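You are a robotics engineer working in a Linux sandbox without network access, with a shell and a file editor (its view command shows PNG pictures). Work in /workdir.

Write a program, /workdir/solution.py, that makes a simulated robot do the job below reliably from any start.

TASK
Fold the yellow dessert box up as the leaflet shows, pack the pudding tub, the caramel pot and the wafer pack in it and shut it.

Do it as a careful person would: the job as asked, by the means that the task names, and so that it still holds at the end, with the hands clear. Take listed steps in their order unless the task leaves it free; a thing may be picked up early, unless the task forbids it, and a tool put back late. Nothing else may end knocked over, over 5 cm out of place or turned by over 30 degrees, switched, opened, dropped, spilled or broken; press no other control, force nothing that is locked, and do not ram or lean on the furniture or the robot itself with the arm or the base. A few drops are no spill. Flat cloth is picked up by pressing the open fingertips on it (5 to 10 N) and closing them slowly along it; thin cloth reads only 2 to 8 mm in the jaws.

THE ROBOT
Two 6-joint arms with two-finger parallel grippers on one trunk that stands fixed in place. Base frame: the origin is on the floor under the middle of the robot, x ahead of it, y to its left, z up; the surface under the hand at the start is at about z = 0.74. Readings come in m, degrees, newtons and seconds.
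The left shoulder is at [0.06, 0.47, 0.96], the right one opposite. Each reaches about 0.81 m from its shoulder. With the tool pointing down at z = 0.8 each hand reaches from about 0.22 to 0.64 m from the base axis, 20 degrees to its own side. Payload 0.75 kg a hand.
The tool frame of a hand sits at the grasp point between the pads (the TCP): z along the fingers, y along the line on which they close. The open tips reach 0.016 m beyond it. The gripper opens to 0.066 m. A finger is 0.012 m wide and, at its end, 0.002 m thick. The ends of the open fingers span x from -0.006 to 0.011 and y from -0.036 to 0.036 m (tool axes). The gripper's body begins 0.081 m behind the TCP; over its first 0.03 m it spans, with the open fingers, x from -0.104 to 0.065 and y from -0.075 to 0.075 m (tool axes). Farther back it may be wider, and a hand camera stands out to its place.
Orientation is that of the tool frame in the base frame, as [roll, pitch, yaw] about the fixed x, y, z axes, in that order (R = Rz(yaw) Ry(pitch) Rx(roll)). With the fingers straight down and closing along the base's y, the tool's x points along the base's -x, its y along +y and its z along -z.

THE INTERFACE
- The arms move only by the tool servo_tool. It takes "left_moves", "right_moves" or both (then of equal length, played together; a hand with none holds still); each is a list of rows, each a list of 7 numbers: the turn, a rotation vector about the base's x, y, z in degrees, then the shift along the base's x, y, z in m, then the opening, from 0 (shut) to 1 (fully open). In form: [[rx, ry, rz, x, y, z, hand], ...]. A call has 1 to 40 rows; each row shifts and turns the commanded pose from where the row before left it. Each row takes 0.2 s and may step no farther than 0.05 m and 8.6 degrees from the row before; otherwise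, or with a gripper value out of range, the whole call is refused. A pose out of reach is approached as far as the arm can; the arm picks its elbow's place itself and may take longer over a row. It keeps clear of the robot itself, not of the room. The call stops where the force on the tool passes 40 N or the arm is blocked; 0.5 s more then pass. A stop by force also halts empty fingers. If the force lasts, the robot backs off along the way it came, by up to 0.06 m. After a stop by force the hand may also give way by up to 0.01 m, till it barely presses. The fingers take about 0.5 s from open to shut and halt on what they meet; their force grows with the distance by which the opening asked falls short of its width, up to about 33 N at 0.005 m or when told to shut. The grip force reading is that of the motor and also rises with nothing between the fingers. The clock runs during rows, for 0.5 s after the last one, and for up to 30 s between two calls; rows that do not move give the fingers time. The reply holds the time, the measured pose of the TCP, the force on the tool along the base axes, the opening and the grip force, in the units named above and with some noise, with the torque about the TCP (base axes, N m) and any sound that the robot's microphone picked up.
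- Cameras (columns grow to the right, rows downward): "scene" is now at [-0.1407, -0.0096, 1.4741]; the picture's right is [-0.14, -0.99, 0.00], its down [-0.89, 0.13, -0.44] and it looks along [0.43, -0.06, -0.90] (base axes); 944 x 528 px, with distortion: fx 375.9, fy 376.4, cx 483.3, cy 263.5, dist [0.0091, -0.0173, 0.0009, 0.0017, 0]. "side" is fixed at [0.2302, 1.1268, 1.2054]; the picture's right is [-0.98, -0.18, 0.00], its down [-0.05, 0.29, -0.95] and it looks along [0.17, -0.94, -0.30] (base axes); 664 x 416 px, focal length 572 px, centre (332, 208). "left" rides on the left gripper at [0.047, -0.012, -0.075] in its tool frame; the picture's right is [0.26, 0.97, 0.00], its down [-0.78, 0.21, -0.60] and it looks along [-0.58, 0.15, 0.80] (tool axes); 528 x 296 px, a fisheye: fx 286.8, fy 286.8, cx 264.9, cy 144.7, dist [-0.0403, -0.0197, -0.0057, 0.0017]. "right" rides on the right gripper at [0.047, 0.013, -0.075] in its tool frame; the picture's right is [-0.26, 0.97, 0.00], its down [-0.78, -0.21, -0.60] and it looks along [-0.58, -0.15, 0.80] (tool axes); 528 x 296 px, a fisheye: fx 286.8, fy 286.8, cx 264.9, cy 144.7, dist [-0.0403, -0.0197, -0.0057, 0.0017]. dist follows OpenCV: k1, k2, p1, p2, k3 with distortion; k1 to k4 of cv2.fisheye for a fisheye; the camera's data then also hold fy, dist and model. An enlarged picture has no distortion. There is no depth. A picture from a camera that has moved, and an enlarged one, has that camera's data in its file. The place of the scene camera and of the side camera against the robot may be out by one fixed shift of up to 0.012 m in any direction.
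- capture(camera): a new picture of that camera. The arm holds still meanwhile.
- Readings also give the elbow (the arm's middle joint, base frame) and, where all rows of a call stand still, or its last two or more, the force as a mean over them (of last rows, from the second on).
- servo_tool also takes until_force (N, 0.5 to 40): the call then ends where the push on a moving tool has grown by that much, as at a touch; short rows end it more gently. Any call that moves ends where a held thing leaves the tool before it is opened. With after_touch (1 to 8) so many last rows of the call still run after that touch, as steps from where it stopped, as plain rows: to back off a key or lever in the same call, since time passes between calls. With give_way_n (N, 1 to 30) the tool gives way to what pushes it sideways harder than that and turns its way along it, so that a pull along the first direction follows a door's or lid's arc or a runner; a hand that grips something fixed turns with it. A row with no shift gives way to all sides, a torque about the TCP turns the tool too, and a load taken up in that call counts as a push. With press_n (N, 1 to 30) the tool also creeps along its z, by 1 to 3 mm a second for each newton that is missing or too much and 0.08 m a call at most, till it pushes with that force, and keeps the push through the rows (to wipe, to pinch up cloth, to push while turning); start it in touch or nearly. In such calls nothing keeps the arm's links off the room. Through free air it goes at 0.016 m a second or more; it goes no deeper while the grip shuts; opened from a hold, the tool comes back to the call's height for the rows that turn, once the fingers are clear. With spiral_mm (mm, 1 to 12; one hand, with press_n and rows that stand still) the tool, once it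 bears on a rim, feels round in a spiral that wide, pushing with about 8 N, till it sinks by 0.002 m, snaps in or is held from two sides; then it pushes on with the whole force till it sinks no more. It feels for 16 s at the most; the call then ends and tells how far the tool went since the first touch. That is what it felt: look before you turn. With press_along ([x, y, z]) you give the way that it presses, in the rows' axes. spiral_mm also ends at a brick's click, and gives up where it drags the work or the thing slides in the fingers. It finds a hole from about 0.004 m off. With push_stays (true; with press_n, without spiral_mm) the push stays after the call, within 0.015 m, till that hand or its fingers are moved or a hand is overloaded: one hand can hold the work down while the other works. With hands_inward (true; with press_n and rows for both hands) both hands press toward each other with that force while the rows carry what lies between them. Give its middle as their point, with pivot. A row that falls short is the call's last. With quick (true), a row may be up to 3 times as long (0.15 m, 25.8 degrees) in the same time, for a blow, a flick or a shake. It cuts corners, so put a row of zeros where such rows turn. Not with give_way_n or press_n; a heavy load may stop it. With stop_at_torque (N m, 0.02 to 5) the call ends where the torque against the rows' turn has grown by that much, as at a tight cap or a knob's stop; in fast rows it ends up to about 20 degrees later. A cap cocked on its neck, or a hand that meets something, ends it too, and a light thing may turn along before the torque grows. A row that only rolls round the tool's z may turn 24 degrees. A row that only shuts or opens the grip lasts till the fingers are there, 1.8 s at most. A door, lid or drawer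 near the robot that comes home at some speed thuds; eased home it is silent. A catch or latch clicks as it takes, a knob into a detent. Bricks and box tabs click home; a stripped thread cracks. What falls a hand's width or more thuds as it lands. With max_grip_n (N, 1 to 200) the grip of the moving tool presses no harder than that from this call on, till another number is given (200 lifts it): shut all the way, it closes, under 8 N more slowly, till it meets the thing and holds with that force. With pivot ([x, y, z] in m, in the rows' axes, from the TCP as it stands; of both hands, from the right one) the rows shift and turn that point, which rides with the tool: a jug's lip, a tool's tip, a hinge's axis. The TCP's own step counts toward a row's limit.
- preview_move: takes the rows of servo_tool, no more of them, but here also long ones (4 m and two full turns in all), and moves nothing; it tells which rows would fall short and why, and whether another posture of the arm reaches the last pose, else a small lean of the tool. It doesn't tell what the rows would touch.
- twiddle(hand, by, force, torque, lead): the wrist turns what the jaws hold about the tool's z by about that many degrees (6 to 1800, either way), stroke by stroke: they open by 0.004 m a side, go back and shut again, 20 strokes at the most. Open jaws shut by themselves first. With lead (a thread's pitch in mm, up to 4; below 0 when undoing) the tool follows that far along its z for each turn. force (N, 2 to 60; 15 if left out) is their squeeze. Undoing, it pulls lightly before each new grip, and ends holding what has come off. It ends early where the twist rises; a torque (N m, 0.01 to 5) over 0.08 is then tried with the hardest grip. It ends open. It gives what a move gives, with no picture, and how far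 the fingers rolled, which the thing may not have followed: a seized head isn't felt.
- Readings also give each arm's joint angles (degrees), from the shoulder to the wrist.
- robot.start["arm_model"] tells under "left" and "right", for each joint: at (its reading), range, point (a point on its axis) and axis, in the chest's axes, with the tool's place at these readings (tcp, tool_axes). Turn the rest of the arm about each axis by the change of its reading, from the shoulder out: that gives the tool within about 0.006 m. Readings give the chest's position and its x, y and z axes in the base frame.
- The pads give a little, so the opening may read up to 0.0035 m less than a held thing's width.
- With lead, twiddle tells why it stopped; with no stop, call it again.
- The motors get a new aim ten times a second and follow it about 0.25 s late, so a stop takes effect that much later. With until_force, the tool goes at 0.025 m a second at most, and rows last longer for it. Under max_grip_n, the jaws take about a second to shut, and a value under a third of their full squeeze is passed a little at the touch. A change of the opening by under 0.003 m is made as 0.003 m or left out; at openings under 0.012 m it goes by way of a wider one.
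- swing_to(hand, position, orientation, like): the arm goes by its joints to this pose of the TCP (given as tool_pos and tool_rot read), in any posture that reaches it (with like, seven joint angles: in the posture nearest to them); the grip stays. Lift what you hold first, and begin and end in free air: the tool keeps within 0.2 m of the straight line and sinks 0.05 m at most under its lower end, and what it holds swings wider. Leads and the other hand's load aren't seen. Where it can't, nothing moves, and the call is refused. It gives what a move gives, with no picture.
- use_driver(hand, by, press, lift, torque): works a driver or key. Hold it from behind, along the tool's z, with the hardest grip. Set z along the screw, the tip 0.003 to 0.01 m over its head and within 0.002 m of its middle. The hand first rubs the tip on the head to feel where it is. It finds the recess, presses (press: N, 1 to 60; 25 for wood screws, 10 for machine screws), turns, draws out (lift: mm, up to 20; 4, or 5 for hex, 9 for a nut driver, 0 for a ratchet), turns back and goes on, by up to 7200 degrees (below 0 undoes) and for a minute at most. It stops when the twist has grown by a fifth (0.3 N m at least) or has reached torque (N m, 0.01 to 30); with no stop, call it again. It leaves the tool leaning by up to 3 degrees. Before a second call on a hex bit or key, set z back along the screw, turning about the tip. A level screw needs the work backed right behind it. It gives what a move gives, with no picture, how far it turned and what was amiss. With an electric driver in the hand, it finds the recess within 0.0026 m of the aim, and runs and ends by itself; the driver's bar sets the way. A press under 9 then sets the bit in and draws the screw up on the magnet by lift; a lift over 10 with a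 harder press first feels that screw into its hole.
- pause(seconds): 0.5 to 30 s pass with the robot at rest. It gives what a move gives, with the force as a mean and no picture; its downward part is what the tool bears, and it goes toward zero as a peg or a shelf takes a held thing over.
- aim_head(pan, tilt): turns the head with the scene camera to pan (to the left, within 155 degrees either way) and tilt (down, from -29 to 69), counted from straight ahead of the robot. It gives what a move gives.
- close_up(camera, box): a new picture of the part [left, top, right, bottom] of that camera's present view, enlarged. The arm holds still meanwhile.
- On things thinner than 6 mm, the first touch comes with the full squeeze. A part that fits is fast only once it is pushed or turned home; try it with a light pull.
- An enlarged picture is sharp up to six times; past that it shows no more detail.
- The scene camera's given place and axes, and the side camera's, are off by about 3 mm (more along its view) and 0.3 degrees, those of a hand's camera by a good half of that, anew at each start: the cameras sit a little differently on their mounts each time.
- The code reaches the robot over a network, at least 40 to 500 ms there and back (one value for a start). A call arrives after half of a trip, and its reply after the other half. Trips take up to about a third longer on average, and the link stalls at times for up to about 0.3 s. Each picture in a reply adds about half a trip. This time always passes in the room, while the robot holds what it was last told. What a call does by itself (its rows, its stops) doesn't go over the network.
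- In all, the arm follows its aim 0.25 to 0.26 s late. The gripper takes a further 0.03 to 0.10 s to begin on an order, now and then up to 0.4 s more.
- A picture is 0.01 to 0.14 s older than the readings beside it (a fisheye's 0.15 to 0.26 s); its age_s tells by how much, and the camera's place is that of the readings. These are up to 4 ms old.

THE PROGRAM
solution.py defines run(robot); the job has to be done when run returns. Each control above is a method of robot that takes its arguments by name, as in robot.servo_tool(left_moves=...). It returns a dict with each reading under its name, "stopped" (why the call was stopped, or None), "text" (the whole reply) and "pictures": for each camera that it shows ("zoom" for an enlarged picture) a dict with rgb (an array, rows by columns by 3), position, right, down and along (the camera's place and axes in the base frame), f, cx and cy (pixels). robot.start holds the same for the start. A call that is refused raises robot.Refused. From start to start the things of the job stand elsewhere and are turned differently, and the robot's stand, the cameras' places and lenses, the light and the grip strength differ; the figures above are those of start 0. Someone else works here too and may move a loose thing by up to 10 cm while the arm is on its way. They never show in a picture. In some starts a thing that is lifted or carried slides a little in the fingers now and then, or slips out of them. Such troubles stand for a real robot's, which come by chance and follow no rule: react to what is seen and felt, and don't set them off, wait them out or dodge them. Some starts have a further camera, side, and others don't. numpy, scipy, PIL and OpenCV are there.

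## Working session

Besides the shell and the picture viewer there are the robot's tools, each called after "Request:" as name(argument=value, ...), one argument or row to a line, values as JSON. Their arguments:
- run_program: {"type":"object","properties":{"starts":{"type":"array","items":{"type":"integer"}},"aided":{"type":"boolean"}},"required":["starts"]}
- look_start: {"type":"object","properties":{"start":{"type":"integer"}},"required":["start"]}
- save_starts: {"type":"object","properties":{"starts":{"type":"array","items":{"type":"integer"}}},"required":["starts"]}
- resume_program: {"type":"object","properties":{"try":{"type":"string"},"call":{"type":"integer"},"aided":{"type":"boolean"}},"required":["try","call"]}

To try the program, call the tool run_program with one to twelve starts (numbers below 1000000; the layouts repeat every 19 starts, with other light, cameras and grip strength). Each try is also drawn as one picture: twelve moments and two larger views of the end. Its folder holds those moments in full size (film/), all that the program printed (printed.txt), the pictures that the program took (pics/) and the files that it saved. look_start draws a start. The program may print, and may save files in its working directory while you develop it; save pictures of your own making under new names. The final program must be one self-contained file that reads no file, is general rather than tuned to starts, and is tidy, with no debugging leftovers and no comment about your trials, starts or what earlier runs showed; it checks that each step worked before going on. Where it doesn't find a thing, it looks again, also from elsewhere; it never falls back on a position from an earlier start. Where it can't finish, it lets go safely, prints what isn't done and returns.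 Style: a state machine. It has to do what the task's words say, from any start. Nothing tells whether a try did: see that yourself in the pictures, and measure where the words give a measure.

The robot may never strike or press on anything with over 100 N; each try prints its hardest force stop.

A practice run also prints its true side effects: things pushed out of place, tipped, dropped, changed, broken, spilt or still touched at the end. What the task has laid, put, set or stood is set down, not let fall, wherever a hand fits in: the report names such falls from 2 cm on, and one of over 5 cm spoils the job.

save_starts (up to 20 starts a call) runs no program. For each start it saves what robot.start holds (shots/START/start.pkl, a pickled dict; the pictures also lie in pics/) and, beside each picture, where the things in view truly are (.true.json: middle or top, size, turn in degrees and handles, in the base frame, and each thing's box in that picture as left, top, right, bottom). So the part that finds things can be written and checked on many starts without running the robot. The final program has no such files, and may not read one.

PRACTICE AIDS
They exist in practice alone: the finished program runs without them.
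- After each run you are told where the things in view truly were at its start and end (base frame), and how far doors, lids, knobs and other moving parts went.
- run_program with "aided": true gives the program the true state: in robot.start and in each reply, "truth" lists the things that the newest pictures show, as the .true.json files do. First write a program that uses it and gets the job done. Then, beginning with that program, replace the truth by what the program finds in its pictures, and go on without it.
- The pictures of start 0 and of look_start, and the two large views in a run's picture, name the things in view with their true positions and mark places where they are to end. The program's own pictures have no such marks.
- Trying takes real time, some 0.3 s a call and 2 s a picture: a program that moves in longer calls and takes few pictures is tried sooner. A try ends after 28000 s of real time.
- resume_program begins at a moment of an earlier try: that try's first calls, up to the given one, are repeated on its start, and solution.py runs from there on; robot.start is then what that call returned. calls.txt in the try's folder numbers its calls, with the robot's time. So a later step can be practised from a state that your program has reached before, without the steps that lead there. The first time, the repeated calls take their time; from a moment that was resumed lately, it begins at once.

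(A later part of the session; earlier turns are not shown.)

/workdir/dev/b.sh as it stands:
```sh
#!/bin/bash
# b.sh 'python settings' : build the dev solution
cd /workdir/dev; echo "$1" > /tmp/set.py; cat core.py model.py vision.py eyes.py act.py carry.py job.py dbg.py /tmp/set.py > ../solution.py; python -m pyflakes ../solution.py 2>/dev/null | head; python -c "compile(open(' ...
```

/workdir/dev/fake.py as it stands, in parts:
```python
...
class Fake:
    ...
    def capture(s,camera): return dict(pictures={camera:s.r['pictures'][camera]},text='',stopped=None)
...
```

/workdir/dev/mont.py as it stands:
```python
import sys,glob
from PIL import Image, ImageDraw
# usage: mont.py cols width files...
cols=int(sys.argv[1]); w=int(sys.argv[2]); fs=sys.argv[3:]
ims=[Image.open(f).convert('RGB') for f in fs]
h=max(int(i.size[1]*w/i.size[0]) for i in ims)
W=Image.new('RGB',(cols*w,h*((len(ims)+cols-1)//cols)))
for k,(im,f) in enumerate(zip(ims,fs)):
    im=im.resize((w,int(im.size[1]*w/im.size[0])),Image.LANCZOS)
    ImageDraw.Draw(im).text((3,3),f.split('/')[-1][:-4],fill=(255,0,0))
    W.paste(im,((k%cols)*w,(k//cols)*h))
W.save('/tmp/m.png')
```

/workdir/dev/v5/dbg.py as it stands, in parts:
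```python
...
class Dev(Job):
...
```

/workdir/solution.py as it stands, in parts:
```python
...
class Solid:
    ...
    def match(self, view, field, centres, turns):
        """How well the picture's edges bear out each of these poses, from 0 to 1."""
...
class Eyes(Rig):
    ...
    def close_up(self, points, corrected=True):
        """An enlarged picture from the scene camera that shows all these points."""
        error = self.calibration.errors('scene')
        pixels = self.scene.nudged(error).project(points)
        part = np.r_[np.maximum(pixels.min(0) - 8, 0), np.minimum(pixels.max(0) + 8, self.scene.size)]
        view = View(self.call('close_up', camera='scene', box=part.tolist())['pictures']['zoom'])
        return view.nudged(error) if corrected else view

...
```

```bash
cd /workdir/dev; sed -n '/^class Arm/,$p' core.py
```

```text
class Arm:
    """What one arm has been told, in true poses, and the rows that tell it more.

    A waypoint is a dict with any of: p and R (the tool's pose), force (with which it is to push), gap (between the fingers),
    and step or rows (how long a row may be, or how many to take). What it leaves out stays as it was.
    """

    def __init__(self, start, hand):
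        self.name = hand
        self.chain = self.nominal = Chain(start, hand)
        self.side = np.sign(self.chain.points[0, 1])
        self.mount = CAMERA_MOUNT * [1, -self.side, 1], read_pose(start, hand)[1].T @ View(start['pictures'][hand]).R
        self.offset, self.errors = np.zeros(6), np.zeros(17)
        self.gap, self.adrift, self.parked, self.load = FULL_GAP, False, False, None
        self.restart(self.chain.home)
        self.told = self.aim()[:2]

    def correct(self, errors):
        """Take on the errors of the six joints, of the foot's place and tilt, and of the camera's place and turn."""
        self.q, self.offset, self.errors = self.q + errors[:6] - self.offset, errors[:6], errors
        self.chain = self.nominal.mounted(errors[6:9], errors[9:11])
        self.p, self.R = self.chain.pose(self.q)

    def camera(self, read_joints, errors):
        """The true pose of the hand's camera."""
        p, R = self.nominal.mounted(errors[6:9], errors[9:11]).pose(read_joints + errors[:6])
        return p + R @ (self.mount[0] + errors[11:14]), R @ exp_rot(errors[14:]) @ self.mount[1]

    def restart(self, q):
        self.q, self.lead, self.trim, self.force = q, np.zeros(6), np.zeros(6), np.zeros(3)
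        self.p, self.R = self.chain.pose(q)

    def aim(self, haste=0):
        """The pose and gap to command, so that the tool truly is where it is meant to be."""
        q = self.q - self.offset + self.chain.give(self.q, self.force) + self.lead + self.trim + haste
        return *self.nominal.pose(np.clip(q, *(self.nominal.limits + [0.02, -0.02]).T)), self.gap

    def row(self, aim, limit):
        """The step from the last aim to the next, if need be in several equal parts."""
        p, R, gap = aim
        step = np.r_[np.degrees(log_rot(R @ self.told[1].T)), p - self.told[0]]
        self.told = p, R
        return step, int(max(np.linalg.norm(step[:3]) / 8.4, np.linalg.norm(step[3:]) / 0.048) / limit) + 1, gap / FULL_GAP

    def course(self, way, step, roll_step):
        """The states (joints, place, axes, force, gap) that lead through some waypoints, one for each row."""
        states, q = [], self.q
        for point in way:
            p0, R0, f0, g0 = states[-1][1:] if states else (self.p, self.R, self.force, self.gap)
            p1, R1 = np.asarray(point.get('p', p0), float), point.get('R', R0)
            p1, f1, g1 = self.chain.within_reach(p1, R1, 0.009), np.asarray(point.get('force', f0), float), point.get('gap', g0)
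            v = log_rot(R1 @ R0.T)
            n = point.get('rows') or int(max(np.linalg.norm(p1 - p0) / point.get('step', step),
                                             np.degrees(np.linalg.norm(v)) / 7,
                                             np.linalg.norm(f1 - f0) / 5) - 1e-6) + 1
            n = max(n, round(np.degrees(abs(self.chain.solve(p1, R1, q)[0][3] - q[3])) / roll_step))
            for t in np.arange(1, n + 1) / n:
                p, R = p0 + (p1 - p0) * t, exp_rot(v * t) @ R0
                q, _ = self.chain.solve(p, R, q)
                states.append((q, p, R, f0 + (f1 - f0) * t, g0 + (g1 - g0) * t))
        return states

    def aims(self, states):
        """The aims that take the arm through these states in spite of its lag and friction."""
        aims = []
        for state, following in zip(states + states[-1:], states[1:] + states[-1:] * 2):
            haste = LAG * (following[0] - self.q) / 0.4
            self.lead = np.clip(self.lead + 4 * (state[0] - self.q), -FRICTION, FRICTION)
            self.q, self.p, self.R, self.force, self.gap = state
            aims.append(self.aim(haste))
        return aims


class Rig:
    """Both arms, moved by waypoints."""

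    def __init__(self, robot):
        self.robot, self.reading, self.heard = robot, robot.start, ''
        self.left, self.right = Arm(robot.start, 'left'), Arm(robot.start, 'right')

    def call(self, tool, **arguments):
        try:
            reply = getattr(self.robot, tool)(**arguments)
        except self.robot.Refused as refusal:
            raise Setback(f'{tool} was refused: {refusal}') from None
        if 'left_tool_pos' in reply:
            self.reading = reply
        self.heard += ' '.join(re.findall(r'heard: (.*)', reply['text']))
        return reply

    def joints(self, arm):
        q = np.radians(np.array(self.reading[arm.name + '_joint angles'])[JOINTS])
        return q + arm.offset

    def pose(self, arm):
        return arm.chain.pose(self.joints(arm))

    def gap(self, arm):
        return self.reading[arm.name + '_opening']

    def regain(self, arm):
        """A call that is cut short leaves an arm's aim unknown: tell the arm anew to stay where it is."""
        q = self.joints(arm) - arm.offset + arm.chain.give(self.joints(arm), 0 * Z)
        arm.told = p, R = arm.nominal.pose(q)
        with contextlib.suppress(Setback):
            self.call('swing_to', hand=arm.name, position=p.tolist(), like=np.insert(np.degrees(q), 2, 0).tolist(),
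                      orientation=Rot.from_matrix(R).as_euler('xyz', degrees=True).tolist())
            arm.adrift = False

    def travel(self, arm, first, height=0.1):
        """Waypoints that lead up, across by the joints and down to a waypoint."""
        ends = [dict(p=arm.chain.within_reach(p + max(BOARD_TOP + height - p[2], 0) * (Z - R[:, 2]) / (1 - R[2, 2]), R, 0.015), R=R)
                for p, R in ((arm.p, arm.R), (first['p'], first['R']))]
        q0, q1 = arm.chain.solve(ends[0]['p'], arm.R, arm.q)[0], arm.chain.posture(**ends[1])[0]
        n = int(max(np.degrees(np.abs(q1 - q0)) / [6, 6, 8, 8, 10, 10])) + 1
        across = [dict(zip('pR', arm.chain.pose(q0 + (q1 - q0) * t)), rows=1) for t in np.arange(1, n + 1) / n]
        across[-1]['gap'] = first.get('gap', arm.gap)
        return [dict(ends[0], force=np.zeros(3)), *across, first]

    def go(self, arm, first, height=0.1, wait=0):
        """Go through free air to a waypoint, at some height over the board."""
        arm.trim = np.zeros(6)
        self.move(arm, *self.travel(arm, first, height), quick=True, wait=wait)

    def play(self, aims, wait=0, **options):
        """Send each arm through its aims, and go on where card has only slid out of the fingers."""
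        count, done = max(map(len, aims.values())) + wait, 0
        for arm in aims:
            arm.parked = False
        while done < count:
            rows, index = {arm: [] for arm in aims}, []
            while len(index) < 36 and done < count:
                steps = {arm: arm.row(a[min(done, len(a) - 1)], 3 if options.get('quick') else 1) for arm, a in aims.items()}
                n = max(parts for _, parts, _ in steps.values())
                for arm, (step, _, opening) in steps.items():
                    rows[arm] += [[*(step / n).tolist(), float(opening)]] * n
                index, done = index + [done] * n, done + 1
            reply = self.call('servo_tool', **{arm.name + '_moves': r for arm, r in rows.items()}, **options)
            if reply['stopped'] or 'out of reach' in reply['text']:
                why = reply['stopped'] or 'a pose was out of reach'
                aims = {arm: aims.get(arm, [arm.aim()]) for arm in (self.left, self.right)}
                for arm in aims:
                    arm.adrift = True
                    self.regain(arm)
                if 'left the tool' not in why or any(arm.load for arm in aims):
                    for arm in aims:
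                        arm.restart(self.joints(arm))
                    raise Setback(why.split('(the readings')[0])
                row = re.search(r'row (\d+)', why)
                done = index[min(int(row[1]), len(index)) - 1 if row else -1]

    def together(self, ways, step=0.03, wait=0, **options):
        """Send each arm through its waypoints; wait is a number of rows that stand still at the end."""
        roll_step = 9 if options.get('quick') else 2
        self.play({arm: arm.aims(arm.course(way, step, roll_step)) for arm, way in ways.items()}, wait, **options)

    def move(self, arm, *way, **options):
        self.together({arm: way}, **options)

    def settle(self, *arms, within=0.001, tries=3):
        """Trim the aims of arms that have come to rest off their places."""
        for _ in range(tries):
            rows = {}
            for arm in arms:
                if np.linalg.norm(self.pose(arm)[0] - arm.p) > within:
                    e = arm.q - self.joints(arm)
                    arm.trim = np.clip(arm.trim + 0.8 * e, -MOST_TRIM, MOST_TRIM)
                    arm.lead = arm.lead + 0.6 * (np.clip(arm.lead + 6 * e, -FRICTION, FRICTION) - arm.lead)
                    rows[arm] = [arm.aim()]
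            if not rows:
                break
            self.play(rows, wait=1)


def tip(side=0, gap=FULL_GAP):
    """The inner edge of a fingertip in the tool frame; side is +1 or -1, or 0 for the point between them."""
    return np.array([0.0025, side * gap / 2, 0.016])


def at(point, R, local=tip(), **more):
    """The waypoint that puts a point of the tool at a place."""
    return dict(p=np.asarray(point, float) - R @ local, R=R, **more)


def leaning(closing, towards=Z, degrees=0):
    """Fingers down, closing along a level direction, with the wrist leaning over toward another."""
    R = frame(-Z, closing)
    return turn(np.cross(Z, towards), degrees) @ R if degrees else R
```

```bash
cd /workdir/dev; cat > peek2.py <<'E'
import re, numpy as np
SH={'back wall':'B','lid':'L','lid flap':'Fl','right lid wing':'Wn','left lid wing':'Wf','wall top':'T','inner wall':'I'}
def run(robot):
    s=robot.start
    print({k:s[k] for k in s if re.match(r'(left|right)_(tool|contact|open|joint)',k)},s['stopped'])
    cams=[('scene',[370,215,520,365])]+[('side',[230,100,400,230])]
    for cam,box in cams:
        try: r=robot.close_up(camera=cam,box=box)
        except robot.Refused: continue
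        T={t['name'].replace('yellow dessert box ',''):t for t in r.get('truth',[])}
        print(cam,T.get('yellow dessert box',{}).get('centre'),T.get('yellow dessert box',{}).get('yaw'),{SH[k]:t.get('now') for k,t in T.items() if k in SH})
    robot.capture(camera='left')
E
cp peek2.py ../solution.py; ls ../runs/119_start247/pics | grep 000; ls ../runs/119_start255/pics | grep 000; python - <<'E'
import json
for s,f in (247,'471'),(255,'475'):
    print(open(f'/workdir/runs/119_start{s}/pics/{f}_zoom.json').read())
E
```

```text
000_left.json
000_left.png
000_right.json
000_right.png
000_scene.json
000_scene.png
000_side.json
000_side.png
000_left.json
000_left.png
000_right.json
000_right.png
000_scene.json
000_scene.png
000_side.json
000_side.png
{"position": [-0.127, -0.0001, 1.487], "right": [-0.001, -1.0, 0.0], "down": [-0.8103, 0.0009, -0.586], "along": [0.586, -0.0006, -0.8103], "f": 1585.2, "cx": 467.7, "cy": 312.4, "age_s": 0.034}
{"position": [-0.127, -0.0, 1.4871], "right": [-0.0007, -1.0, 0.0], "down": [-0.8096, 0.0006, -0.5869], "along": [0.5869, -0.0004, -0.8096], "f": 1585.9, "cx": 465.8, "cy": 307.7, "age_s": 0.033}
```

Request:
resume_program(
  try="119_start247",
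  call=433,
  aided=true,
)

```text
start 247: the program ran to its end; ended at 1028 s after 3 calls; force stops 0; side effects: gift box back is still touched; gift box flap is still touched; picture: runs/120_start247/film.png
truly, at the start (base frame, m): yellow dessert box middle [0.397, -0.026, 0.757], turned 180.0 degrees; pudding tub middle [0.434, 0.217, 0.772], turned -55.0 degrees; yellow dessert box inside top [0.397, -0.028, 0.759], turned 180.0 degrees; caramel pot middle [0.306, 0.31, 0.772], turned 4.0 degrees; wafer pack middle [0.524, 0.146, 0.772], turned -74.0 degrees; yellow dessert box back wall middle [0.396, -0.117, 0.757], turned to -0.0 degrees (shut 90.0, open 0.0); yellow dessert box right side middle [0.281, -0.025, 0.757], turned to 0.0 degrees (shut 90.0, open 0.0); yellow dessert box right back ear middle [0.28, -0.115, 0.757], turned to 0.0 degrees (shut 90.0, open 0.0); white prep board middle [0.397, -0.028, 0.748], turned -90.0 degrees; yellow dessert box front wall middle [0.397, 0.065, 0.757], turned to -0.0 degrees (shut 90.0, open 0.0); yellow dessert box lid middle [0.395, -0.202, 0.757], turned to 0.0 degrees (shut 90.0, open 0.0); yellow dessert box right front ear middle [0.282, 0.067, 0.757], turned to -0.0 degrees (shut 90.0, open 0.0); yellow dessert box right lid wing middle [0.29, -0.204, 0.757], turned to 0.0 degrees (shut 90.0, open 0.0); yellow dessert box wall top middle [0.398, 0.092, 0.757], turned to -0.0 degrees (shut 90.0, open 0.0); yellow dessert box left side middle [0.512, -0.027, 0.757], turned to 0.0 degrees (shut 90.0, open 0.0); yellow dessert box left back ear middle [0.511, -0.117, 0.757], turned to 0.0 degrees (shut 90.0, open 0.0)
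truly, at the end (base frame, m): yellow dessert box middle [0.395, 0.012, 0.757], turned -176.0 degrees; pudding tub middle [0.342, 0.007, 0.775], turned -53.0 degrees; yellow dessert box inside top [0.395, 0.011, 0.759], turned -176.0 degrees; caramel pot middle [0.395, -0.011, 0.775], turned 8.0 degrees; wafer pack middle [0.442, 0.001, 0.775], turned -85.0 degrees; yellow dessert box lid flap middle [0.391, 0.067, 0.842], turned to 69.3 degrees (shut 90.0, open 0.0); yellow dessert box back wall middle [0.4, -0.056, 0.782], turned to 84.5 degrees (shut 90.0, open 0.0); yellow dessert box lid middle [0.396, -0.003, 0.831], turned to 71.1 degrees (shut 90.0, open 0.0); yellow dessert box wall top middle [0.391, 0.076, 0.806], turned to 82.0 degrees (shut 90.0, open 0.0); yellow dessert box left back ear middle [0.464, -0.047, 0.782], turned to 89.1 degrees (shut 90.0, open 0.0); white prep board middle [0.396, -0.027, 0.748], turned -90.0 degrees; yellow dessert box right back ear middle [0.334, -0.055, 0.782], turned to 89.1 degrees (shut 90.0, open 0.0); yellow dessert box inner wall middle [0.391, 0.072, 0.783], turned to 97.1 degrees (shut 90.0, open 0.0); yellow dessert box front wall middle [0.39, 0.079, 0.782], turned to 89.4 degrees (shut 90.0, open 0.0); yellow dessert box left lid wing middle [0.481, 0.013, 0.816], turned to 93.1 degrees (shut 90.0, open 0.0); yellow dessert box left front ear middle [0.453, 0.08, 0.782], turned to 89.6 degrees (shut 90.0, open 0.0)
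truly, parts that move: yellow dessert box back wall turns from 90 (shut) to 0 (open) degrees: -0 at the start, -3.4 to 90.6 on the way, 84.5 at the end; yellow dessert box right side turns from 90 (shut) to 0 (open) degrees: 0 at the start, -0.1 to 147.1 on the way, 88.8 at the end; yellow dessert box right back ear turns from 90 (shut) to 0 (open) degrees: 0 at the start, -28 to 172 on the way, 89.1 at the end; yellow dessert box front wall turns from 90 (shut) to 0 (open) degrees: -0 at the start, -0 to 91.1 on the way, 89.4 at the end; yellow dessert box lid turns from 90 (shut) to 0 (open) degrees: 0 at the start, -0.4 to 72.1 on the way, 71.1 at the end; yellow dessert box right front ear turns from 90 (shut) to 0 (open) degrees: -0 at the start, -28 to 140.7 on the way, 89.6 at the end; yellow dessert box right lid wing turns from 90 (shut) to 0 (open) degrees: 0 at the start, -0.2 to 172 on the way, 94.1 at the end; yellow dessert box wall top turns from 90 (shut) to 0 (open) degrees: -0 at the start, -0 to 96.6 on the way, 82 at the end
{'left_tool_pos': [0.3902, 0.0734, 0.86], 'left_tool_rot': [-179.6, -31.1, -87.9], 'left_contact_force': [8.8, 0.2, 2.1], 'left_opening': 0.0499, 'left_joint angles': [42.1, 27.2, 0.0, 97.1, 36.1, 38.4, 108.9], 'right_tool_pos': [0.3964, -0.0463, 0.81], 'right_tool_rot': [131.6, 0.9, -176.1], 'right_contact_force': [10.3, -0.3, -9.8], 'right_opening': 0.066, 'right_joint angles': [38.5, 38.3, 0.0, 97.8, 76.2, 38.9, -26.8]} None
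scene [0.395, 0.012, 0.757] -176.0 {'Fl': 69.3, 'B': 84.5, 'L': 71.1, 'T': 82.0, 'I': 97.1, 'Wf': 93.1}
side [0.395, 0.012, 0.757] -176.0 {'Fl': 69.3, 'B': 84.5, 'L': 71.1, 'T': 82.0, 'I': 97.1, 'Wf': 93.1}
```

```bash
cd /workdir/dev; python mont.py 3 620 ../runs/120_start247/pics/*zoom.png $(ls ../runs/120_start247/pics/*left.png | tail -1); for f in ../runs/0{89,76,77}_*/log.txt ../runs/118_*/log.txt; do grep -m1 "shut_lid" $f | cut -c1-90; done | head -40; sed -n '/shut_lid/,$p' ../runs/089_start143/log.txt | cut -c1-200 | head -40
```

```text
[506] shut_lid 0.394 0.000 0.0  B=89 L=48 Fl=55
[449] shut_lid 0.393 0.004 0.8  B=91 L=47 Fl=59
[449] shut_lid 0.417 0.043 0.6  B=89 L=33 Fl=56
[444] shut_lid 0.394 0.002 0.2  B=89 L=46 Fl=58
[393] shut_lid 0.392 0.007 0.8  B=90 L=40 Fl=61/57
[431] shut_lid 0.391 0.006 0.6  B=90 L=41 Fl=56
[388] shut_lid 0.414 0.029 1.5  B=89 L=41 Fl=56
[363] shut_lid 0.391 0.005 1.3  B=90 L=43 Fl=58
[419] shut_lid 0.390 0.007 1.6  B=90 L=40 Fl=57
[416] shut_lid 0.391 0.006 1.1  B=90 L=42 Fl=57
[427] shut_lid 0.391 0.005 -0.1  B=89 L=42 Fl=56
[444] shut_lid 0.414 0.030 1.1  B=90 L=43 Fl=55
[410] shut_lid 0.393 0.006 -0.0 d[0.9 2.2] B=90 L=42 Fl=57
[399] shut_lid 0.391 0.006 -0.5  B=90 L=43 Fl=58
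[390] shut_lid 0.391 0.007 0.7  B=90 L=41 Fl=61/55
[440] shut_lid 0.391 0.004 0.4 d[1.2 2.1] B=90 L=43 Fl=57
[428] shut_lid 0.390 0.004 0.6  B=90 L=43 Fl=58
[430] shut_lid 0.394 0.004 1.3 d[1.6 2.1] B=88 L=48/45 Fl=58
[442] shut_lid 0.391 0.008 0.8  B=90 L=43 Fl=58
[399] shut_lid 0.392 0.007 0.6  B=89 L=40 Fl=57
[422] shut_lid 0.388 0.017 0.7  B=88 L=34 Fl=58
[455] shut_lid 0.388 0.005 1.0  B=90 L=42 Fl=58
[434] shut_lid 0.392 0.004 0.2  B=90 L=43 Fl=58
[495] shut_lid 0.391 0.003 1.5 d[1.3 2.1] B=90 L=44 Fl=60/56
[438] shut_lid 0.392 0.005 0.1  B=91 L=39 Fl=60/56
[522] shut_lid 0.393 0.009 1.6  B=89 L=39 Fl=55
[506] shut_lid 0.394 0.000 0.0  B=89 L=48 Fl=55
   .513 l@[  0  44 133] e[2 3 1] F[-1  2  3] g50.2 r@[  0 -55  55] e[-2  1  0] F[ 0 -1 -4] g66.1 box 0.398 0.004 0 B90 L44 Fl64
   .515 l@[  0  48 121] e[ 0  2 -1] F[-4  4  2] g50.2 r@[  0 -50  55] e[-4  2 -1] F[-5 -4  3] g66.1 box 0.397 0.004 0 B91 L48 Fl72
   .519 l@[  0  49 107] e[ 0 -2  5] F[1 1 5] g50.2 r@[  0 -48  54] e[-1  0  1] F[-2 -3 -4] g66.1 box 0.398 0.003 0 B86 L57 Fl76
   .523 l@[ 0 44 95] e[1 1 1] F[-6 11  4] g50.2 r@[  0 -47  53] e[ 2 -3 -1] F[-2 -7 -3] g66.1 box 0.399 0.000 1 B84 L67 Fl95
   .527 l@[ 0 40 85] e[-3  0 -3] F[-7 12  2] g50.2 r@[  0 -46  52] e[1 0 3] F[ 0 -7 -2] g66.1 box 0.399 0.003 0 B86 L62 Fl128
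   .531 l@[ 0 44 71] e[-1  0 -2] F[0 2 2] g50.2 r@[  0 -44  50] e[0 3 4] F[ -6 -11   5] g66.1 box 0.397 0.005 0 B89 L65 Fl135
   .535 l@[ 0 46 60] e[-1  2 -3] F[-1  5  1] g50.2 r@[  0 -42  48] e[ 1 -1 -1] F[ -7 -13  11] g65.7 box 0.398 0.002 0 B88 L76 Fl128
   .539 l@[ 0 46 60] e[ 1  3 -3] F[-2  8 -7] g50.2 r@[  0 -41  46] e[ 2 -2  0] F[ -4 -14  15] g65.7 box 0.399 0.002 0 B88 L78 Fl127
   .541 l@[ 0 71 64] e[ 0 -1 -2] F[ 8 -8 -4] g50.2 r@[  0 -40  45] e[-3 -5 -7] F[-5 -6  4] g66.1 box 0.395 -0.001 1 B88 L89 Fl90
   .543 l@[ 0 71 64] e[ 0 -1 -2] F[ 7 -6 -4] g50.2 r@[  0 -38  41] e[ 1 -8 -4] F[ -6 -11  10] g65.7 box 0.399 -0.001 0 B91 L92 Fl88
   .545 l@[ 0 71 94] e[ 1  0 -3] F[ 1  0 -5] g50.2 r@[  0 -38  41] e[ 1 -8 -4] F[ -6 -10  10] g65.7 box 0.399 -0.001 0 B91 L92 Fl88
   .548 l@[ 0 42 49] e[ 0 -2 -2] F[ 3 -7 18] g49.4 r@[  0 -38  41] e[ 1 -7 -4] F[ -8 -11   8] g66.1 box 0.399 -0.001 0 B91 L92 Fl88
   .550 l@[ 0 42 49] e[ 0 -2 -2] F[ 3 -6 18] g49.8 r@[  0 -55  82] e[-1 -2 -2] F[ 9 10 -4] g66.1 box 0.399 0.000 0 B91 L92 Fl88
   .553 l@[ 0 42 61] e[ 0 -2 -3] F[ 2 -1 -6] g50.2 box 0.399 0.000 0 L94 Fl86
   .555 l@[  0  61 102] e[ 1  1 -3] F[10 -7 -3] g50.2 box 0.399 0.000 0 L94 Fl86
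[556] shut_lid 0.396 -0.001 0.2  B=85 L=93 Fl=73/86
END done 558 1500
```

View /tmp/m.png

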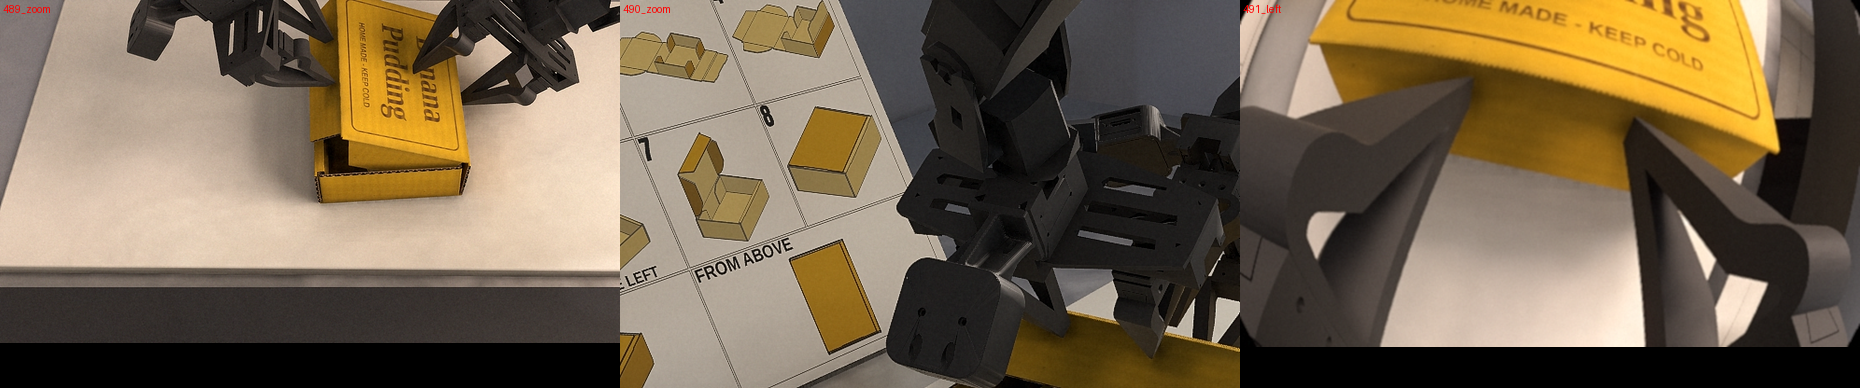

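Request:
resume_program(
  try="119_start255",
  call=443,
  aided=true,
)

```text
start 255: the program ran to its end; ended at 1025 s after 3 calls; force stops 0; side effects: gift box back is still touched; gift box flap is still touched; picture: runs/121_start255/film.png
truly, at the start (base frame, m): yellow dessert box middle [0.44, -0.095, 0.757], turned -180.0 degrees; pudding tub middle [0.313, 0.216, 0.772], turned -112.0 degrees; yellow dessert box inside top [0.44, -0.097, 0.759], turned -180.0 degrees; caramel pot middle [0.404, 0.122, 0.772], turned 0.0 degrees; wafer pack middle [0.429, 0.258, 0.772], turned -105.0 degrees; yellow dessert box right side middle [0.324, -0.096, 0.757], turned to 0.0 degrees (shut 90.0, open 0.0); yellow dessert box right front ear middle [0.324, -0.003, 0.757], turned to -0.0 degrees (shut 90.0, open 0.0); yellow dessert box front wall middle [0.44, -0.004, 0.757], turned to -0.0 degrees (shut 90.0, open 0.0); white prep board middle [0.44, -0.097, 0.748], turned -90.0 degrees; yellow dessert box right back ear middle [0.325, -0.186, 0.757], turned to 0.0 degrees (shut 90.0, open 0.0); yellow dessert box wall top middle [0.44, 0.023, 0.757], turned to -0.0 degrees (shut 90.0, open 0.0); yellow dessert box inner wall middle [0.439, 0.05, 0.757], turned to 0.0 degrees (shut 90.0, open 0.0); yellow dessert box back wall middle [0.441, -0.186, 0.757], turned to -0.0 degrees (shut 90.0, open 0.0); yellow dessert box right lid wing middle [0.336, -0.275, 0.757], turned to 0.0 degrees (shut 90.0, open 0.0); yellow dessert box left side middle [0.556, -0.095, 0.757], turned to 0.0 degrees (shut 90.0, open 0.0); yellow dessert box left front ear middle [0.555, -0.002, 0.757], turned to -0.0 degrees (shut 90.0, open 0.0)
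truly, at the end (base frame, m): yellow dessert box middle [0.399, 0.003, 0.758], turned -178.0 degrees; pudding tub middle [0.348, -0.004, 0.776], turned -109.0 degrees; yellow dessert box inside top [0.399, 0.002, 0.759], turned -178.0 degrees; caramel pot middle [0.398, -0.023, 0.776], turned 1.0 degrees; wafer pack middle [0.446, -0.003, 0.775], turned -86.0 degrees; yellow dessert box lid flap middle [0.397, 0.062, 0.823], turned to 73.3 degrees (shut 90.0, open 0.0); yellow dessert box back wall middle [0.402, -0.065, 0.782], turned to 85.6 degrees (shut 90.0, open 0.0); yellow dessert box wall top middle [0.397, 0.067, 0.806], turned to 84.3 degrees (shut 90.0, open 0.0); yellow dessert box lid middle [0.399, -0.008, 0.823], turned to 78.2 degrees (shut 90.0, open 0.0); yellow dessert box inner wall middle [0.397, 0.063, 0.783], turned to 94.8 degrees (shut 90.0, open 0.0); yellow dessert box front wall middle [0.397, 0.07, 0.782], turned to 89.3 degrees (shut 90.0, open 0.0); yellow dessert box left back ear middle [0.466, -0.058, 0.782], turned to 89.2 degrees (shut 90.0, open 0.0); yellow dessert box right back ear middle [0.337, -0.063, 0.782], turned to 89.2 degrees (shut 90.0, open 0.0); white prep board middle [0.44, -0.097, 0.748], turned -90.0 degrees; yellow dessert box right front ear middle [0.334, 0.064, 0.782], turned to 89.6 degrees (shut 90.0, open 0.0); yellow dessert box left front ear middle [0.459, 0.069, 0.782], turned to 89.6 degrees (shut 90.0, open 0.0)
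truly, parts that move: yellow dessert box right side turns from 90 (shut) to 0 (open) degrees: 0 at the start, 0 to 146.4 on the way, 88.9 at the end; yellow dessert box right front ear turns from 90 (shut) to 0 (open) degrees: -0 at the start, -26.9 to 141.3 on the way, 89.6 at the end; yellow dessert box front wall turns from 90 (shut) to 0 (open) degrees: -0 at the start, -0 to 91 on the way, 89.3 at the end; yellow dessert box right back ear turns from 90 (shut) to 0 (open) degrees: 0 at the start, -26.8 to 168.6 on the way, 89.2 at the end; yellow dessert box wall top turns from 90 (shut) to 0 (open) degrees: -0 at the start, -0 to 96.8 on the way, 84.3 at the end; yellow dessert box inner wall turns from 90 (shut) to 0 (open) degrees: 0 at the start, 0 to 108 on the way, 94.8 at the end; yellow dessert box back wall turns from 90 (shut) to 0 (open) degrees: -0 at the start, -3.3 to 90.6 on the way, 85.6 at the end; yellow dessert box right lid wing turns from 90 (shut) to 0 (open) degrees: 0 at the start, -0.5 to 172 on the way, 92.2 at the end
{'left_tool_pos': [0.3985, 0.0716, 0.8492], 'left_tool_rot': [175.7, -33.8, -83.4], 'left_contact_force': [-2.9, 18.7, 23.8], 'left_opening': 0.0499, 'left_joint angles': [40.1, 30.0, 0.0, 95.7, 43.0, 39.6, 105.0], 'right_tool_pos': [0.4108, -0.0545, 0.8203], 'right_tool_rot': [136.9, -3.3, 177.1], 'right_contact_force': [0.6, -20.5, -4.5], 'right_opening': 0.066, 'right_joint angles': [38.4, 36.4, 0.0, 95.5, 64.0, 37.0, -7.1]} None
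scene [0.399, 0.003, 0.758] -178.0 {'Fl': 73.5, 'B': 85.6, 'T': 84.3, 'L': 78.2, 'I': 94.8}
side [0.399, 0.003, 0.758] -178.0 {'Fl': 73.4, 'B': 85.6, 'T': 84.3, 'L': 78.2, 'I': 94.8}
```

```bash
cd /workdir/dev; python mont.py 3 620 ../runs/121_start255/pics/*zoom.png $(ls ../runs/121_start255/pics/*left.png | tail -1); sed -n '/^def frame/,/^def /p' core.py; sed -n 1,48p act.py; sed -n '/^class Chain/,/^class Arm/p' core.py | grep -n -A12 "def give"; grep -n "^FRICTION\|^STIFF\|^MOST\|^LAG" core.py
```

```text
def frame(z, y):
    """Tool axes with the fingers along z that close as nearly along y as can be."""
    z = unit(z)
    y = unit(np.asarray(y, float) - z * np.dot(y, z))
    return np.c_[np.cross(y, z), y, z]


def cross(a, b):


# ---- Folding ----

def park(rig, *arms):
    """Take hands that touch nothing out of the way and out of the picture."""
    height = rig.box.corners()[:, 2].max() - BOARD_TOP + 0.05 if rig.box else 0.15
    ways = {}
    for arm in arms:
        if not arm.parked:
            arm.trim = np.zeros(6)
            rest = dict(p=np.array([0.32, 0.45 * arm.side, 0.95]), R=leaning(-arm.side * X))
            ways[arm] = rig.travel(arm, rest, max(height, 0.1))
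    if ways:
        rig.together(ways, quick=True, max_grip_n=200)
    for arm in ways:
        if arm.adrift:
            rig.regain(arm)
        arm.parked = True


def let_go(rig, *arms):
    """Ease off, open what is shut, and draw back along the fingers."""
    ways = {arm: [dict(force=0 * Z, rows=2), dict(gap=max(arm.gap, 0.03), rows=1 if arm.gap > 0.03 else 4),
                  dict(p=arm.p - 0.045 * arm.R[:, 2])] for arm in arms if not arm.parked}
    if ways:
        rig.together(ways)


def reaching(arm, place, leant):
    """Tool axes with as little more lean as it takes to reach a place."""
    for more in range(0, 16, 2):
        if arm.chain.slack(**at(place, leant(more))) > 0.02:
            break
    return leant(more)


def hold(rig, arm, u, v, lean, towards=None, closing=None, force=20, gap=0.0, height=3):
    """Press on the box from above with both fingertips."""
    box = rig.box
    place = box.at(u, v, height)
    towards = box.along(*towards) if towards else unit((arm.chain.points[0] - place) * [1, 1, 0])
    R = reaching(arm, place, lambda more: leaning(box.along(*(closing or (-arm.side, 0))), towards, lean + more))
    rig.go(arm, at(place + 0.015 * Z, R, gap=gap))
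    rig.settle(arm, within=0.003)
    rig.move(arm, at(place, R, step=0.008), dict(force=-force * Z))


69:    def give(self, q, force):
70-        """How far the motors' aim has to lead to bear the arm's weight and push with a force."""
71-        p, R, points, axes = self.links(q)
72-        centres = np.vstack([(points[1:5] + points[2:6]) / 2, p - 0.12 * R[:, 2]])
73-        weights = 9.81 * np.array([0.8, 0.32, 0.41, 0.12, 0.6])
74-        moments = np.array([weights[max(i - 1, 0):] @ (centres[max(i - 1, 0):] - points[i]) for i in range(6)])
75-        gravity = (cross(moments, -Z) * axes).sum(1)
76-        return SAG * gravity + (cross(p + 0.016 * R[:, 2] - points, force) * axes).sum(1) / STIFFNESS
77-
78-
79-def read_pose(reading, hand):
80-    return np.array(reading[hand + '_tool_pos']), Rot.from_euler('xyz', reading[hand + '_tool_rot'], degrees=True).as_matrix()
81-
66:STIFFNESS = np.array([43, 265, 227, 10, 37, 10.4])  # N m for each radian that a joint is off its aim
67:FRICTION = np.radians([0.18, 0.65, 0.39, 0.14, 0.1, 0.25])  # how far a joint stops short of its aim
69:LAG = np.array([0.05, 0, 0, 0.58, 0.08, 0.03])  # seconds by which a joint trails the quickest
70:MOST_TRIM = np.radians([1.2, 1, 1, 3, 2, 3])
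```

View /tmp/m.png

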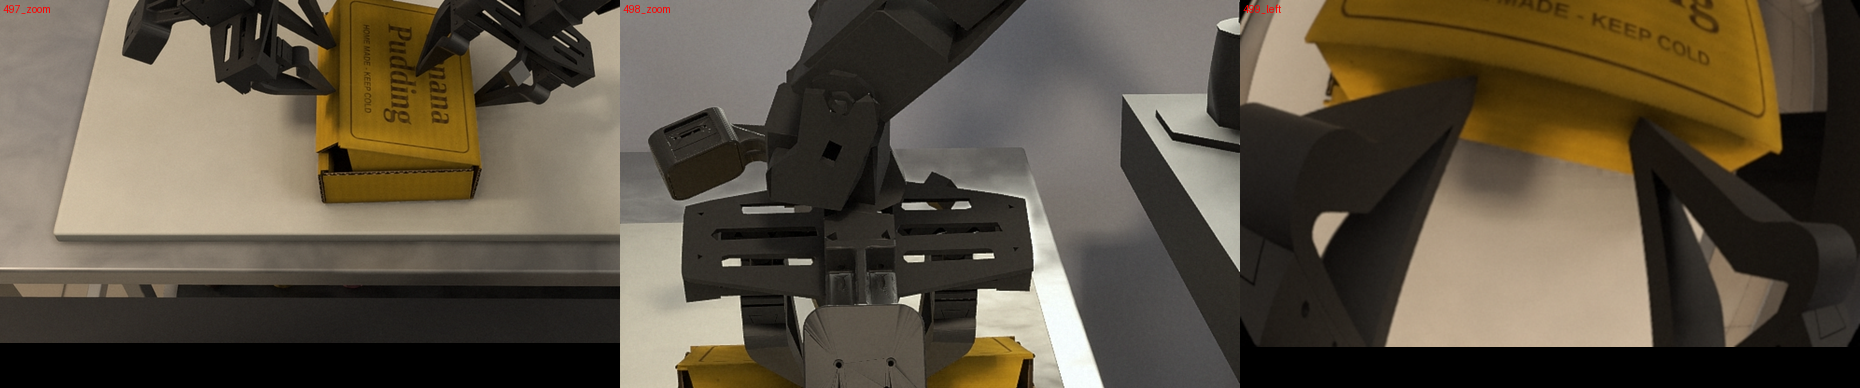

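```bash
cd /workdir/dev
cat > w247.py <<'E'
WATCH=('shut_lid',); STOP='press_lid_home'
_att=Dev.attempt
def _att2(s,what,limit=4): return _att(s,what,1 if what=='shut the lid' else limit)
Dev.attempt=_att2
E
./b.sh "$(cat w247.py)"
```

```text
(no output)
```

Request:
run_program(
  starts=[247,255],
  aided=true,
)

```text
start 247: the program ran to its end; ended at 1097 s after 479 calls; force stops 0; side effects: none; picture: runs/122_start247/film.png
truly, at the start (base frame, m): yellow dessert box middle [0.397, -0.026, 0.757], turned 180.0 degrees; pudding tub middle [0.434, 0.217, 0.772], turned -55.0 degrees; yellow dessert box inside top [0.397, -0.028, 0.759], turned 180.0 degrees; caramel pot middle [0.306, 0.31, 0.772], turned 4.0 degrees; wafer pack middle [0.524, 0.146, 0.772], turned -74.0 degrees; yellow dessert box back wall middle [0.396, -0.117, 0.757], turned to -0.0 degrees (shut 90.0, open 0.0); yellow dessert box right side middle [0.281, -0.025, 0.757], turned to 0.0 degrees (shut 90.0, open 0.0); yellow dessert box right back ear middle [0.28, -0.115, 0.757], turned to 0.0 degrees (shut 90.0, open 0.0); white prep board middle [0.397, -0.028, 0.748], turned -90.0 degrees; yellow dessert box front wall middle [0.397, 0.065, 0.757], turned to -0.0 degrees (shut 90.0, open 0.0); yellow dessert box lid middle [0.395, -0.202, 0.757], turned to 0.0 degrees (shut 90.0, open 0.0); yellow dessert box right front ear middle [0.282, 0.067, 0.757], turned to -0.0 degrees (shut 90.0, open 0.0); yellow dessert box right lid wing middle [0.29, -0.204, 0.757], turned to 0.0 degrees (shut 90.0, open 0.0); yellow dessert box wall top middle [0.398, 0.092, 0.757], turned to -0.0 degrees (shut 90.0, open 0.0); yellow dessert box left side middle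 [0.512, -0.027, 0.757], turned to 0.0 degrees (shut 90.0, open 0.0); yellow dessert box left back ear middle [0.511, -0.117, 0.757], turned to 0.0 degrees (shut 90.0, open 0.0)
truly, at the end (base frame, m): yellow dessert box middle [0.398, 0.017, 0.757], turned -178.0 degrees; pudding tub middle [0.35, 0.009, 0.775], turned -53.0 degrees; yellow dessert box inside top [0.398, 0.016, 0.759], turned -178.0 degrees; caramel pot middle [0.394, -0.009, 0.775], turned 5.0 degrees; wafer pack middle [0.445, 0.005, 0.775], turned -87.0 degrees; yellow dessert box wall top middle [0.396, 0.081, 0.806], turned to 88.7 degrees (shut 90.0, open 0.0); yellow dessert box right front ear middle [0.334, 0.079, 0.782], turned to 89.6 degrees (shut 90.0, open 0.0); yellow dessert box front wall middle [0.396, 0.084, 0.782], turned to 89.4 degrees (shut 90.0, open 0.0); yellow dessert box inner wall middle [0.396, 0.077, 0.782], turned to 90.4 degrees (shut 90.0, open 0.0); yellow dessert box lid flap middle [0.397, 0.072, 0.781], turned to 85.1 degrees (shut 90.0, open 0.0); yellow dessert box left front ear middle [0.459, 0.082, 0.782], turned to 89.6 degrees (shut 90.0, open 0.0); yellow dessert box right back ear middle [0.335, -0.048, 0.782], turned to 89.4 degrees (shut 90.0, open 0.0); yellow dessert box back wall middle [0.4, -0.05, 0.782], turned to 87.5 degrees (shut 90.0, open 0.0)
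truly, parts that move: yellow dessert box back wall turns from 90 (shut) to 0 (open) degrees: -0 at the start, -3.4 to 90.7 on the way, 87.5 at the end; yellow dessert box right side turns from 90 (shut) to 0 (open) degrees: 0 at the start, -0.1 to 146.6 on the way, 89.7 at the end; yellow dessert box right back ear turns from 90 (shut) to 0 (open) degrees: 0 at the start, -27.3 to 170.5 on the way, 89.4 at the end; yellow dessert box front wall turns from 90 (shut) to 0 (open) degrees: -0 at the start, -0 to 91.1 on the way, 89.4 at the end; yellow dessert box lid turns from 90 (shut) to 0 (open) degrees: 0 at the start, -0.1 to 94.6 on the way, 94.6 at the end; yellow dessert box right front ear turns from 90 (shut) to 0 (open) degrees: -0 at the start, -27.4 to 141.2 on the way, 89.6 at the end; yellow dessert box right lid wing turns from 90 (shut) to 0 (open) degrees: 0 at the start, -0.5 to 172 on the way, 92.1 at the end; yellow dessert box wall top turns from 90 (shut) to 0 (open) degrees: -0 at the start, -0 to 96.5 on the way, 88.7 at the end
The box is folded, packed and shut.
done 479 {'fold wing -1': 2, 'fold wing 1': 2}

start 255: the program ran to its end; ended at 1040 s after 457 calls; force stops 0; side effects: none; picture: runs/122_start255/film.png
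truly, at the start (base frame, m): yellow dessert box middle [0.44, -0.095, 0.757], turned -180.0 degrees; pudding tub middle [0.313, 0.216, 0.772], turned -112.0 degrees; yellow dessert box inside top [0.44, -0.097, 0.759], turned -180.0 degrees; caramel pot middle [0.404, 0.122, 0.772], turned 0.0 degrees; wafer pack middle [0.429, 0.258, 0.772], turned -105.0 degrees; yellow dessert box right side middle [0.324, -0.096, 0.757], turned to 0.0 degrees (shut 90.0, open 0.0); yellow dessert box right front ear middle [0.324, -0.003, 0.757], turned to -0.0 degrees (shut 90.0, open 0.0); yellow dessert box front wall middle [0.44, -0.004, 0.757], turned to -0.0 degrees (shut 90.0, open 0.0); white prep board middle [0.44, -0.097, 0.748], turned -90.0 degrees; yellow dessert box right back ear middle [0.325, -0.186, 0.757], turned to 0.0 degrees (shut 90.0, open 0.0); yellow dessert box wall top middle [0.44, 0.023, 0.757], turned to -0.0 degrees (shut 90.0, open 0.0); yellow dessert box inner wall middle [0.439, 0.05, 0.757], turned to 0.0 degrees (shut 90.0, open 0.0); yellow dessert box back wall middle [0.441, -0.186, 0.757], turned to -0.0 degrees (shut 90.0, open 0.0); yellow dessert box right lid wing middle [0.336, -0.275, 0.757], turned to 0.0 degrees (shut 90.0, open 0.0); yellow dessert box left side middle [0.556, -0.095, 0.757], turned to 0.0 degrees (shut 90.0, open 0.0); yellow dessert box left front ear middle [0.555, -0.002, 0.757], turned to -0.0 degrees (shut 90.0, open 0.0)
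truly, at the end (base frame, m): yellow dessert box middle [0.387, 0.005, 0.757], turned -179.0 degrees; pudding tub middle [0.338, -0.004, 0.775], turned -113.0 degrees; yellow dessert box inside top [0.387, 0.004, 0.759], turned -179.0 degrees; caramel pot middle [0.388, -0.027, 0.775], turned 0.0 degrees; wafer pack middle [0.434, -0.01, 0.775], turned -88.0 degrees; yellow dessert box wall top middle [0.386, 0.069, 0.806], turned to 80.9 degrees (shut 90.0, open 0.0); yellow dessert box right front ear middle [0.323, 0.068, 0.782], turned to 89.6 degrees (shut 90.0, open 0.0); yellow dessert box front wall middle [0.386, 0.072, 0.782], turned to 89.5 degrees (shut 90.0, open 0.0); yellow dessert box right back ear middle [0.324, -0.059, 0.782], turned to 89.4 degrees (shut 90.0, open 0.0); white prep board middle [0.44, -0.096, 0.748], turned -90.0 degrees; yellow dessert box back wall middle [0.388, -0.062, 0.782], turned to 87.5 degrees (shut 90.0, open 0.0); yellow dessert box inner wall middle [0.386, 0.065, 0.783], turned to 98.1 degrees (shut 90.0, open 0.0); yellow dessert box lid flap middle [0.386, 0.061, 0.781], turned to 85.2 degrees (shut 90.0, open 0.0); yellow dessert box left front ear middle [0.448, 0.07, 0.782], turned to 89.6 degrees (shut 90.0, open 0.0); yellow dessert box left back ear middle [0.453, -0.057, 0.782], turned to 89.4 degrees (shut 90.0, open 0.0)
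truly, parts that move: yellow dessert box right side turns from 90 (shut) to 0 (open) degrees: 0 at the start, 0 to 146.1 on the way, 89.7 at the end; yellow dessert box right front ear turns from 90 (shut) to 0 (open) degrees: -0 at the start, -26.2 to 141.5 on the way, 89.6 at the end; yellow dessert box front wall turns from 90 (shut) to 0 (open) degrees: -0 at the start, -0 to 90.8 on the way, 89.5 at the end; yellow dessert box right back ear turns from 90 (shut) to 0 (open) degrees: 0 at the start, -26.1 to 170 on the way, 89.4 at the end; yellow dessert box wall top turns from 90 (shut) to 0 (open) degrees: -0 at the start, -0 to 96.5 on the way, 80.9 at the end; yellow dessert box inner wall turns from 90 (shut) to 0 (open) degrees: 0 at the start, 0 to 108.4 on the way, 98.1 at the end; yellow dessert box back wall turns from 90 (shut) to 0 (open) degrees: -0 at the start, -3.4 to 90.7 on the way, 87.5 at the end; yellow dessert box right lid wing turns from 90 (shut) to 0 (open) degrees: 0 at the start, -0.1 to 172 on the way, 92 at the end
The box is folded, packed and shut.
done 457 {'fold wing -1': 2, 'fold wing 1': 2}
```

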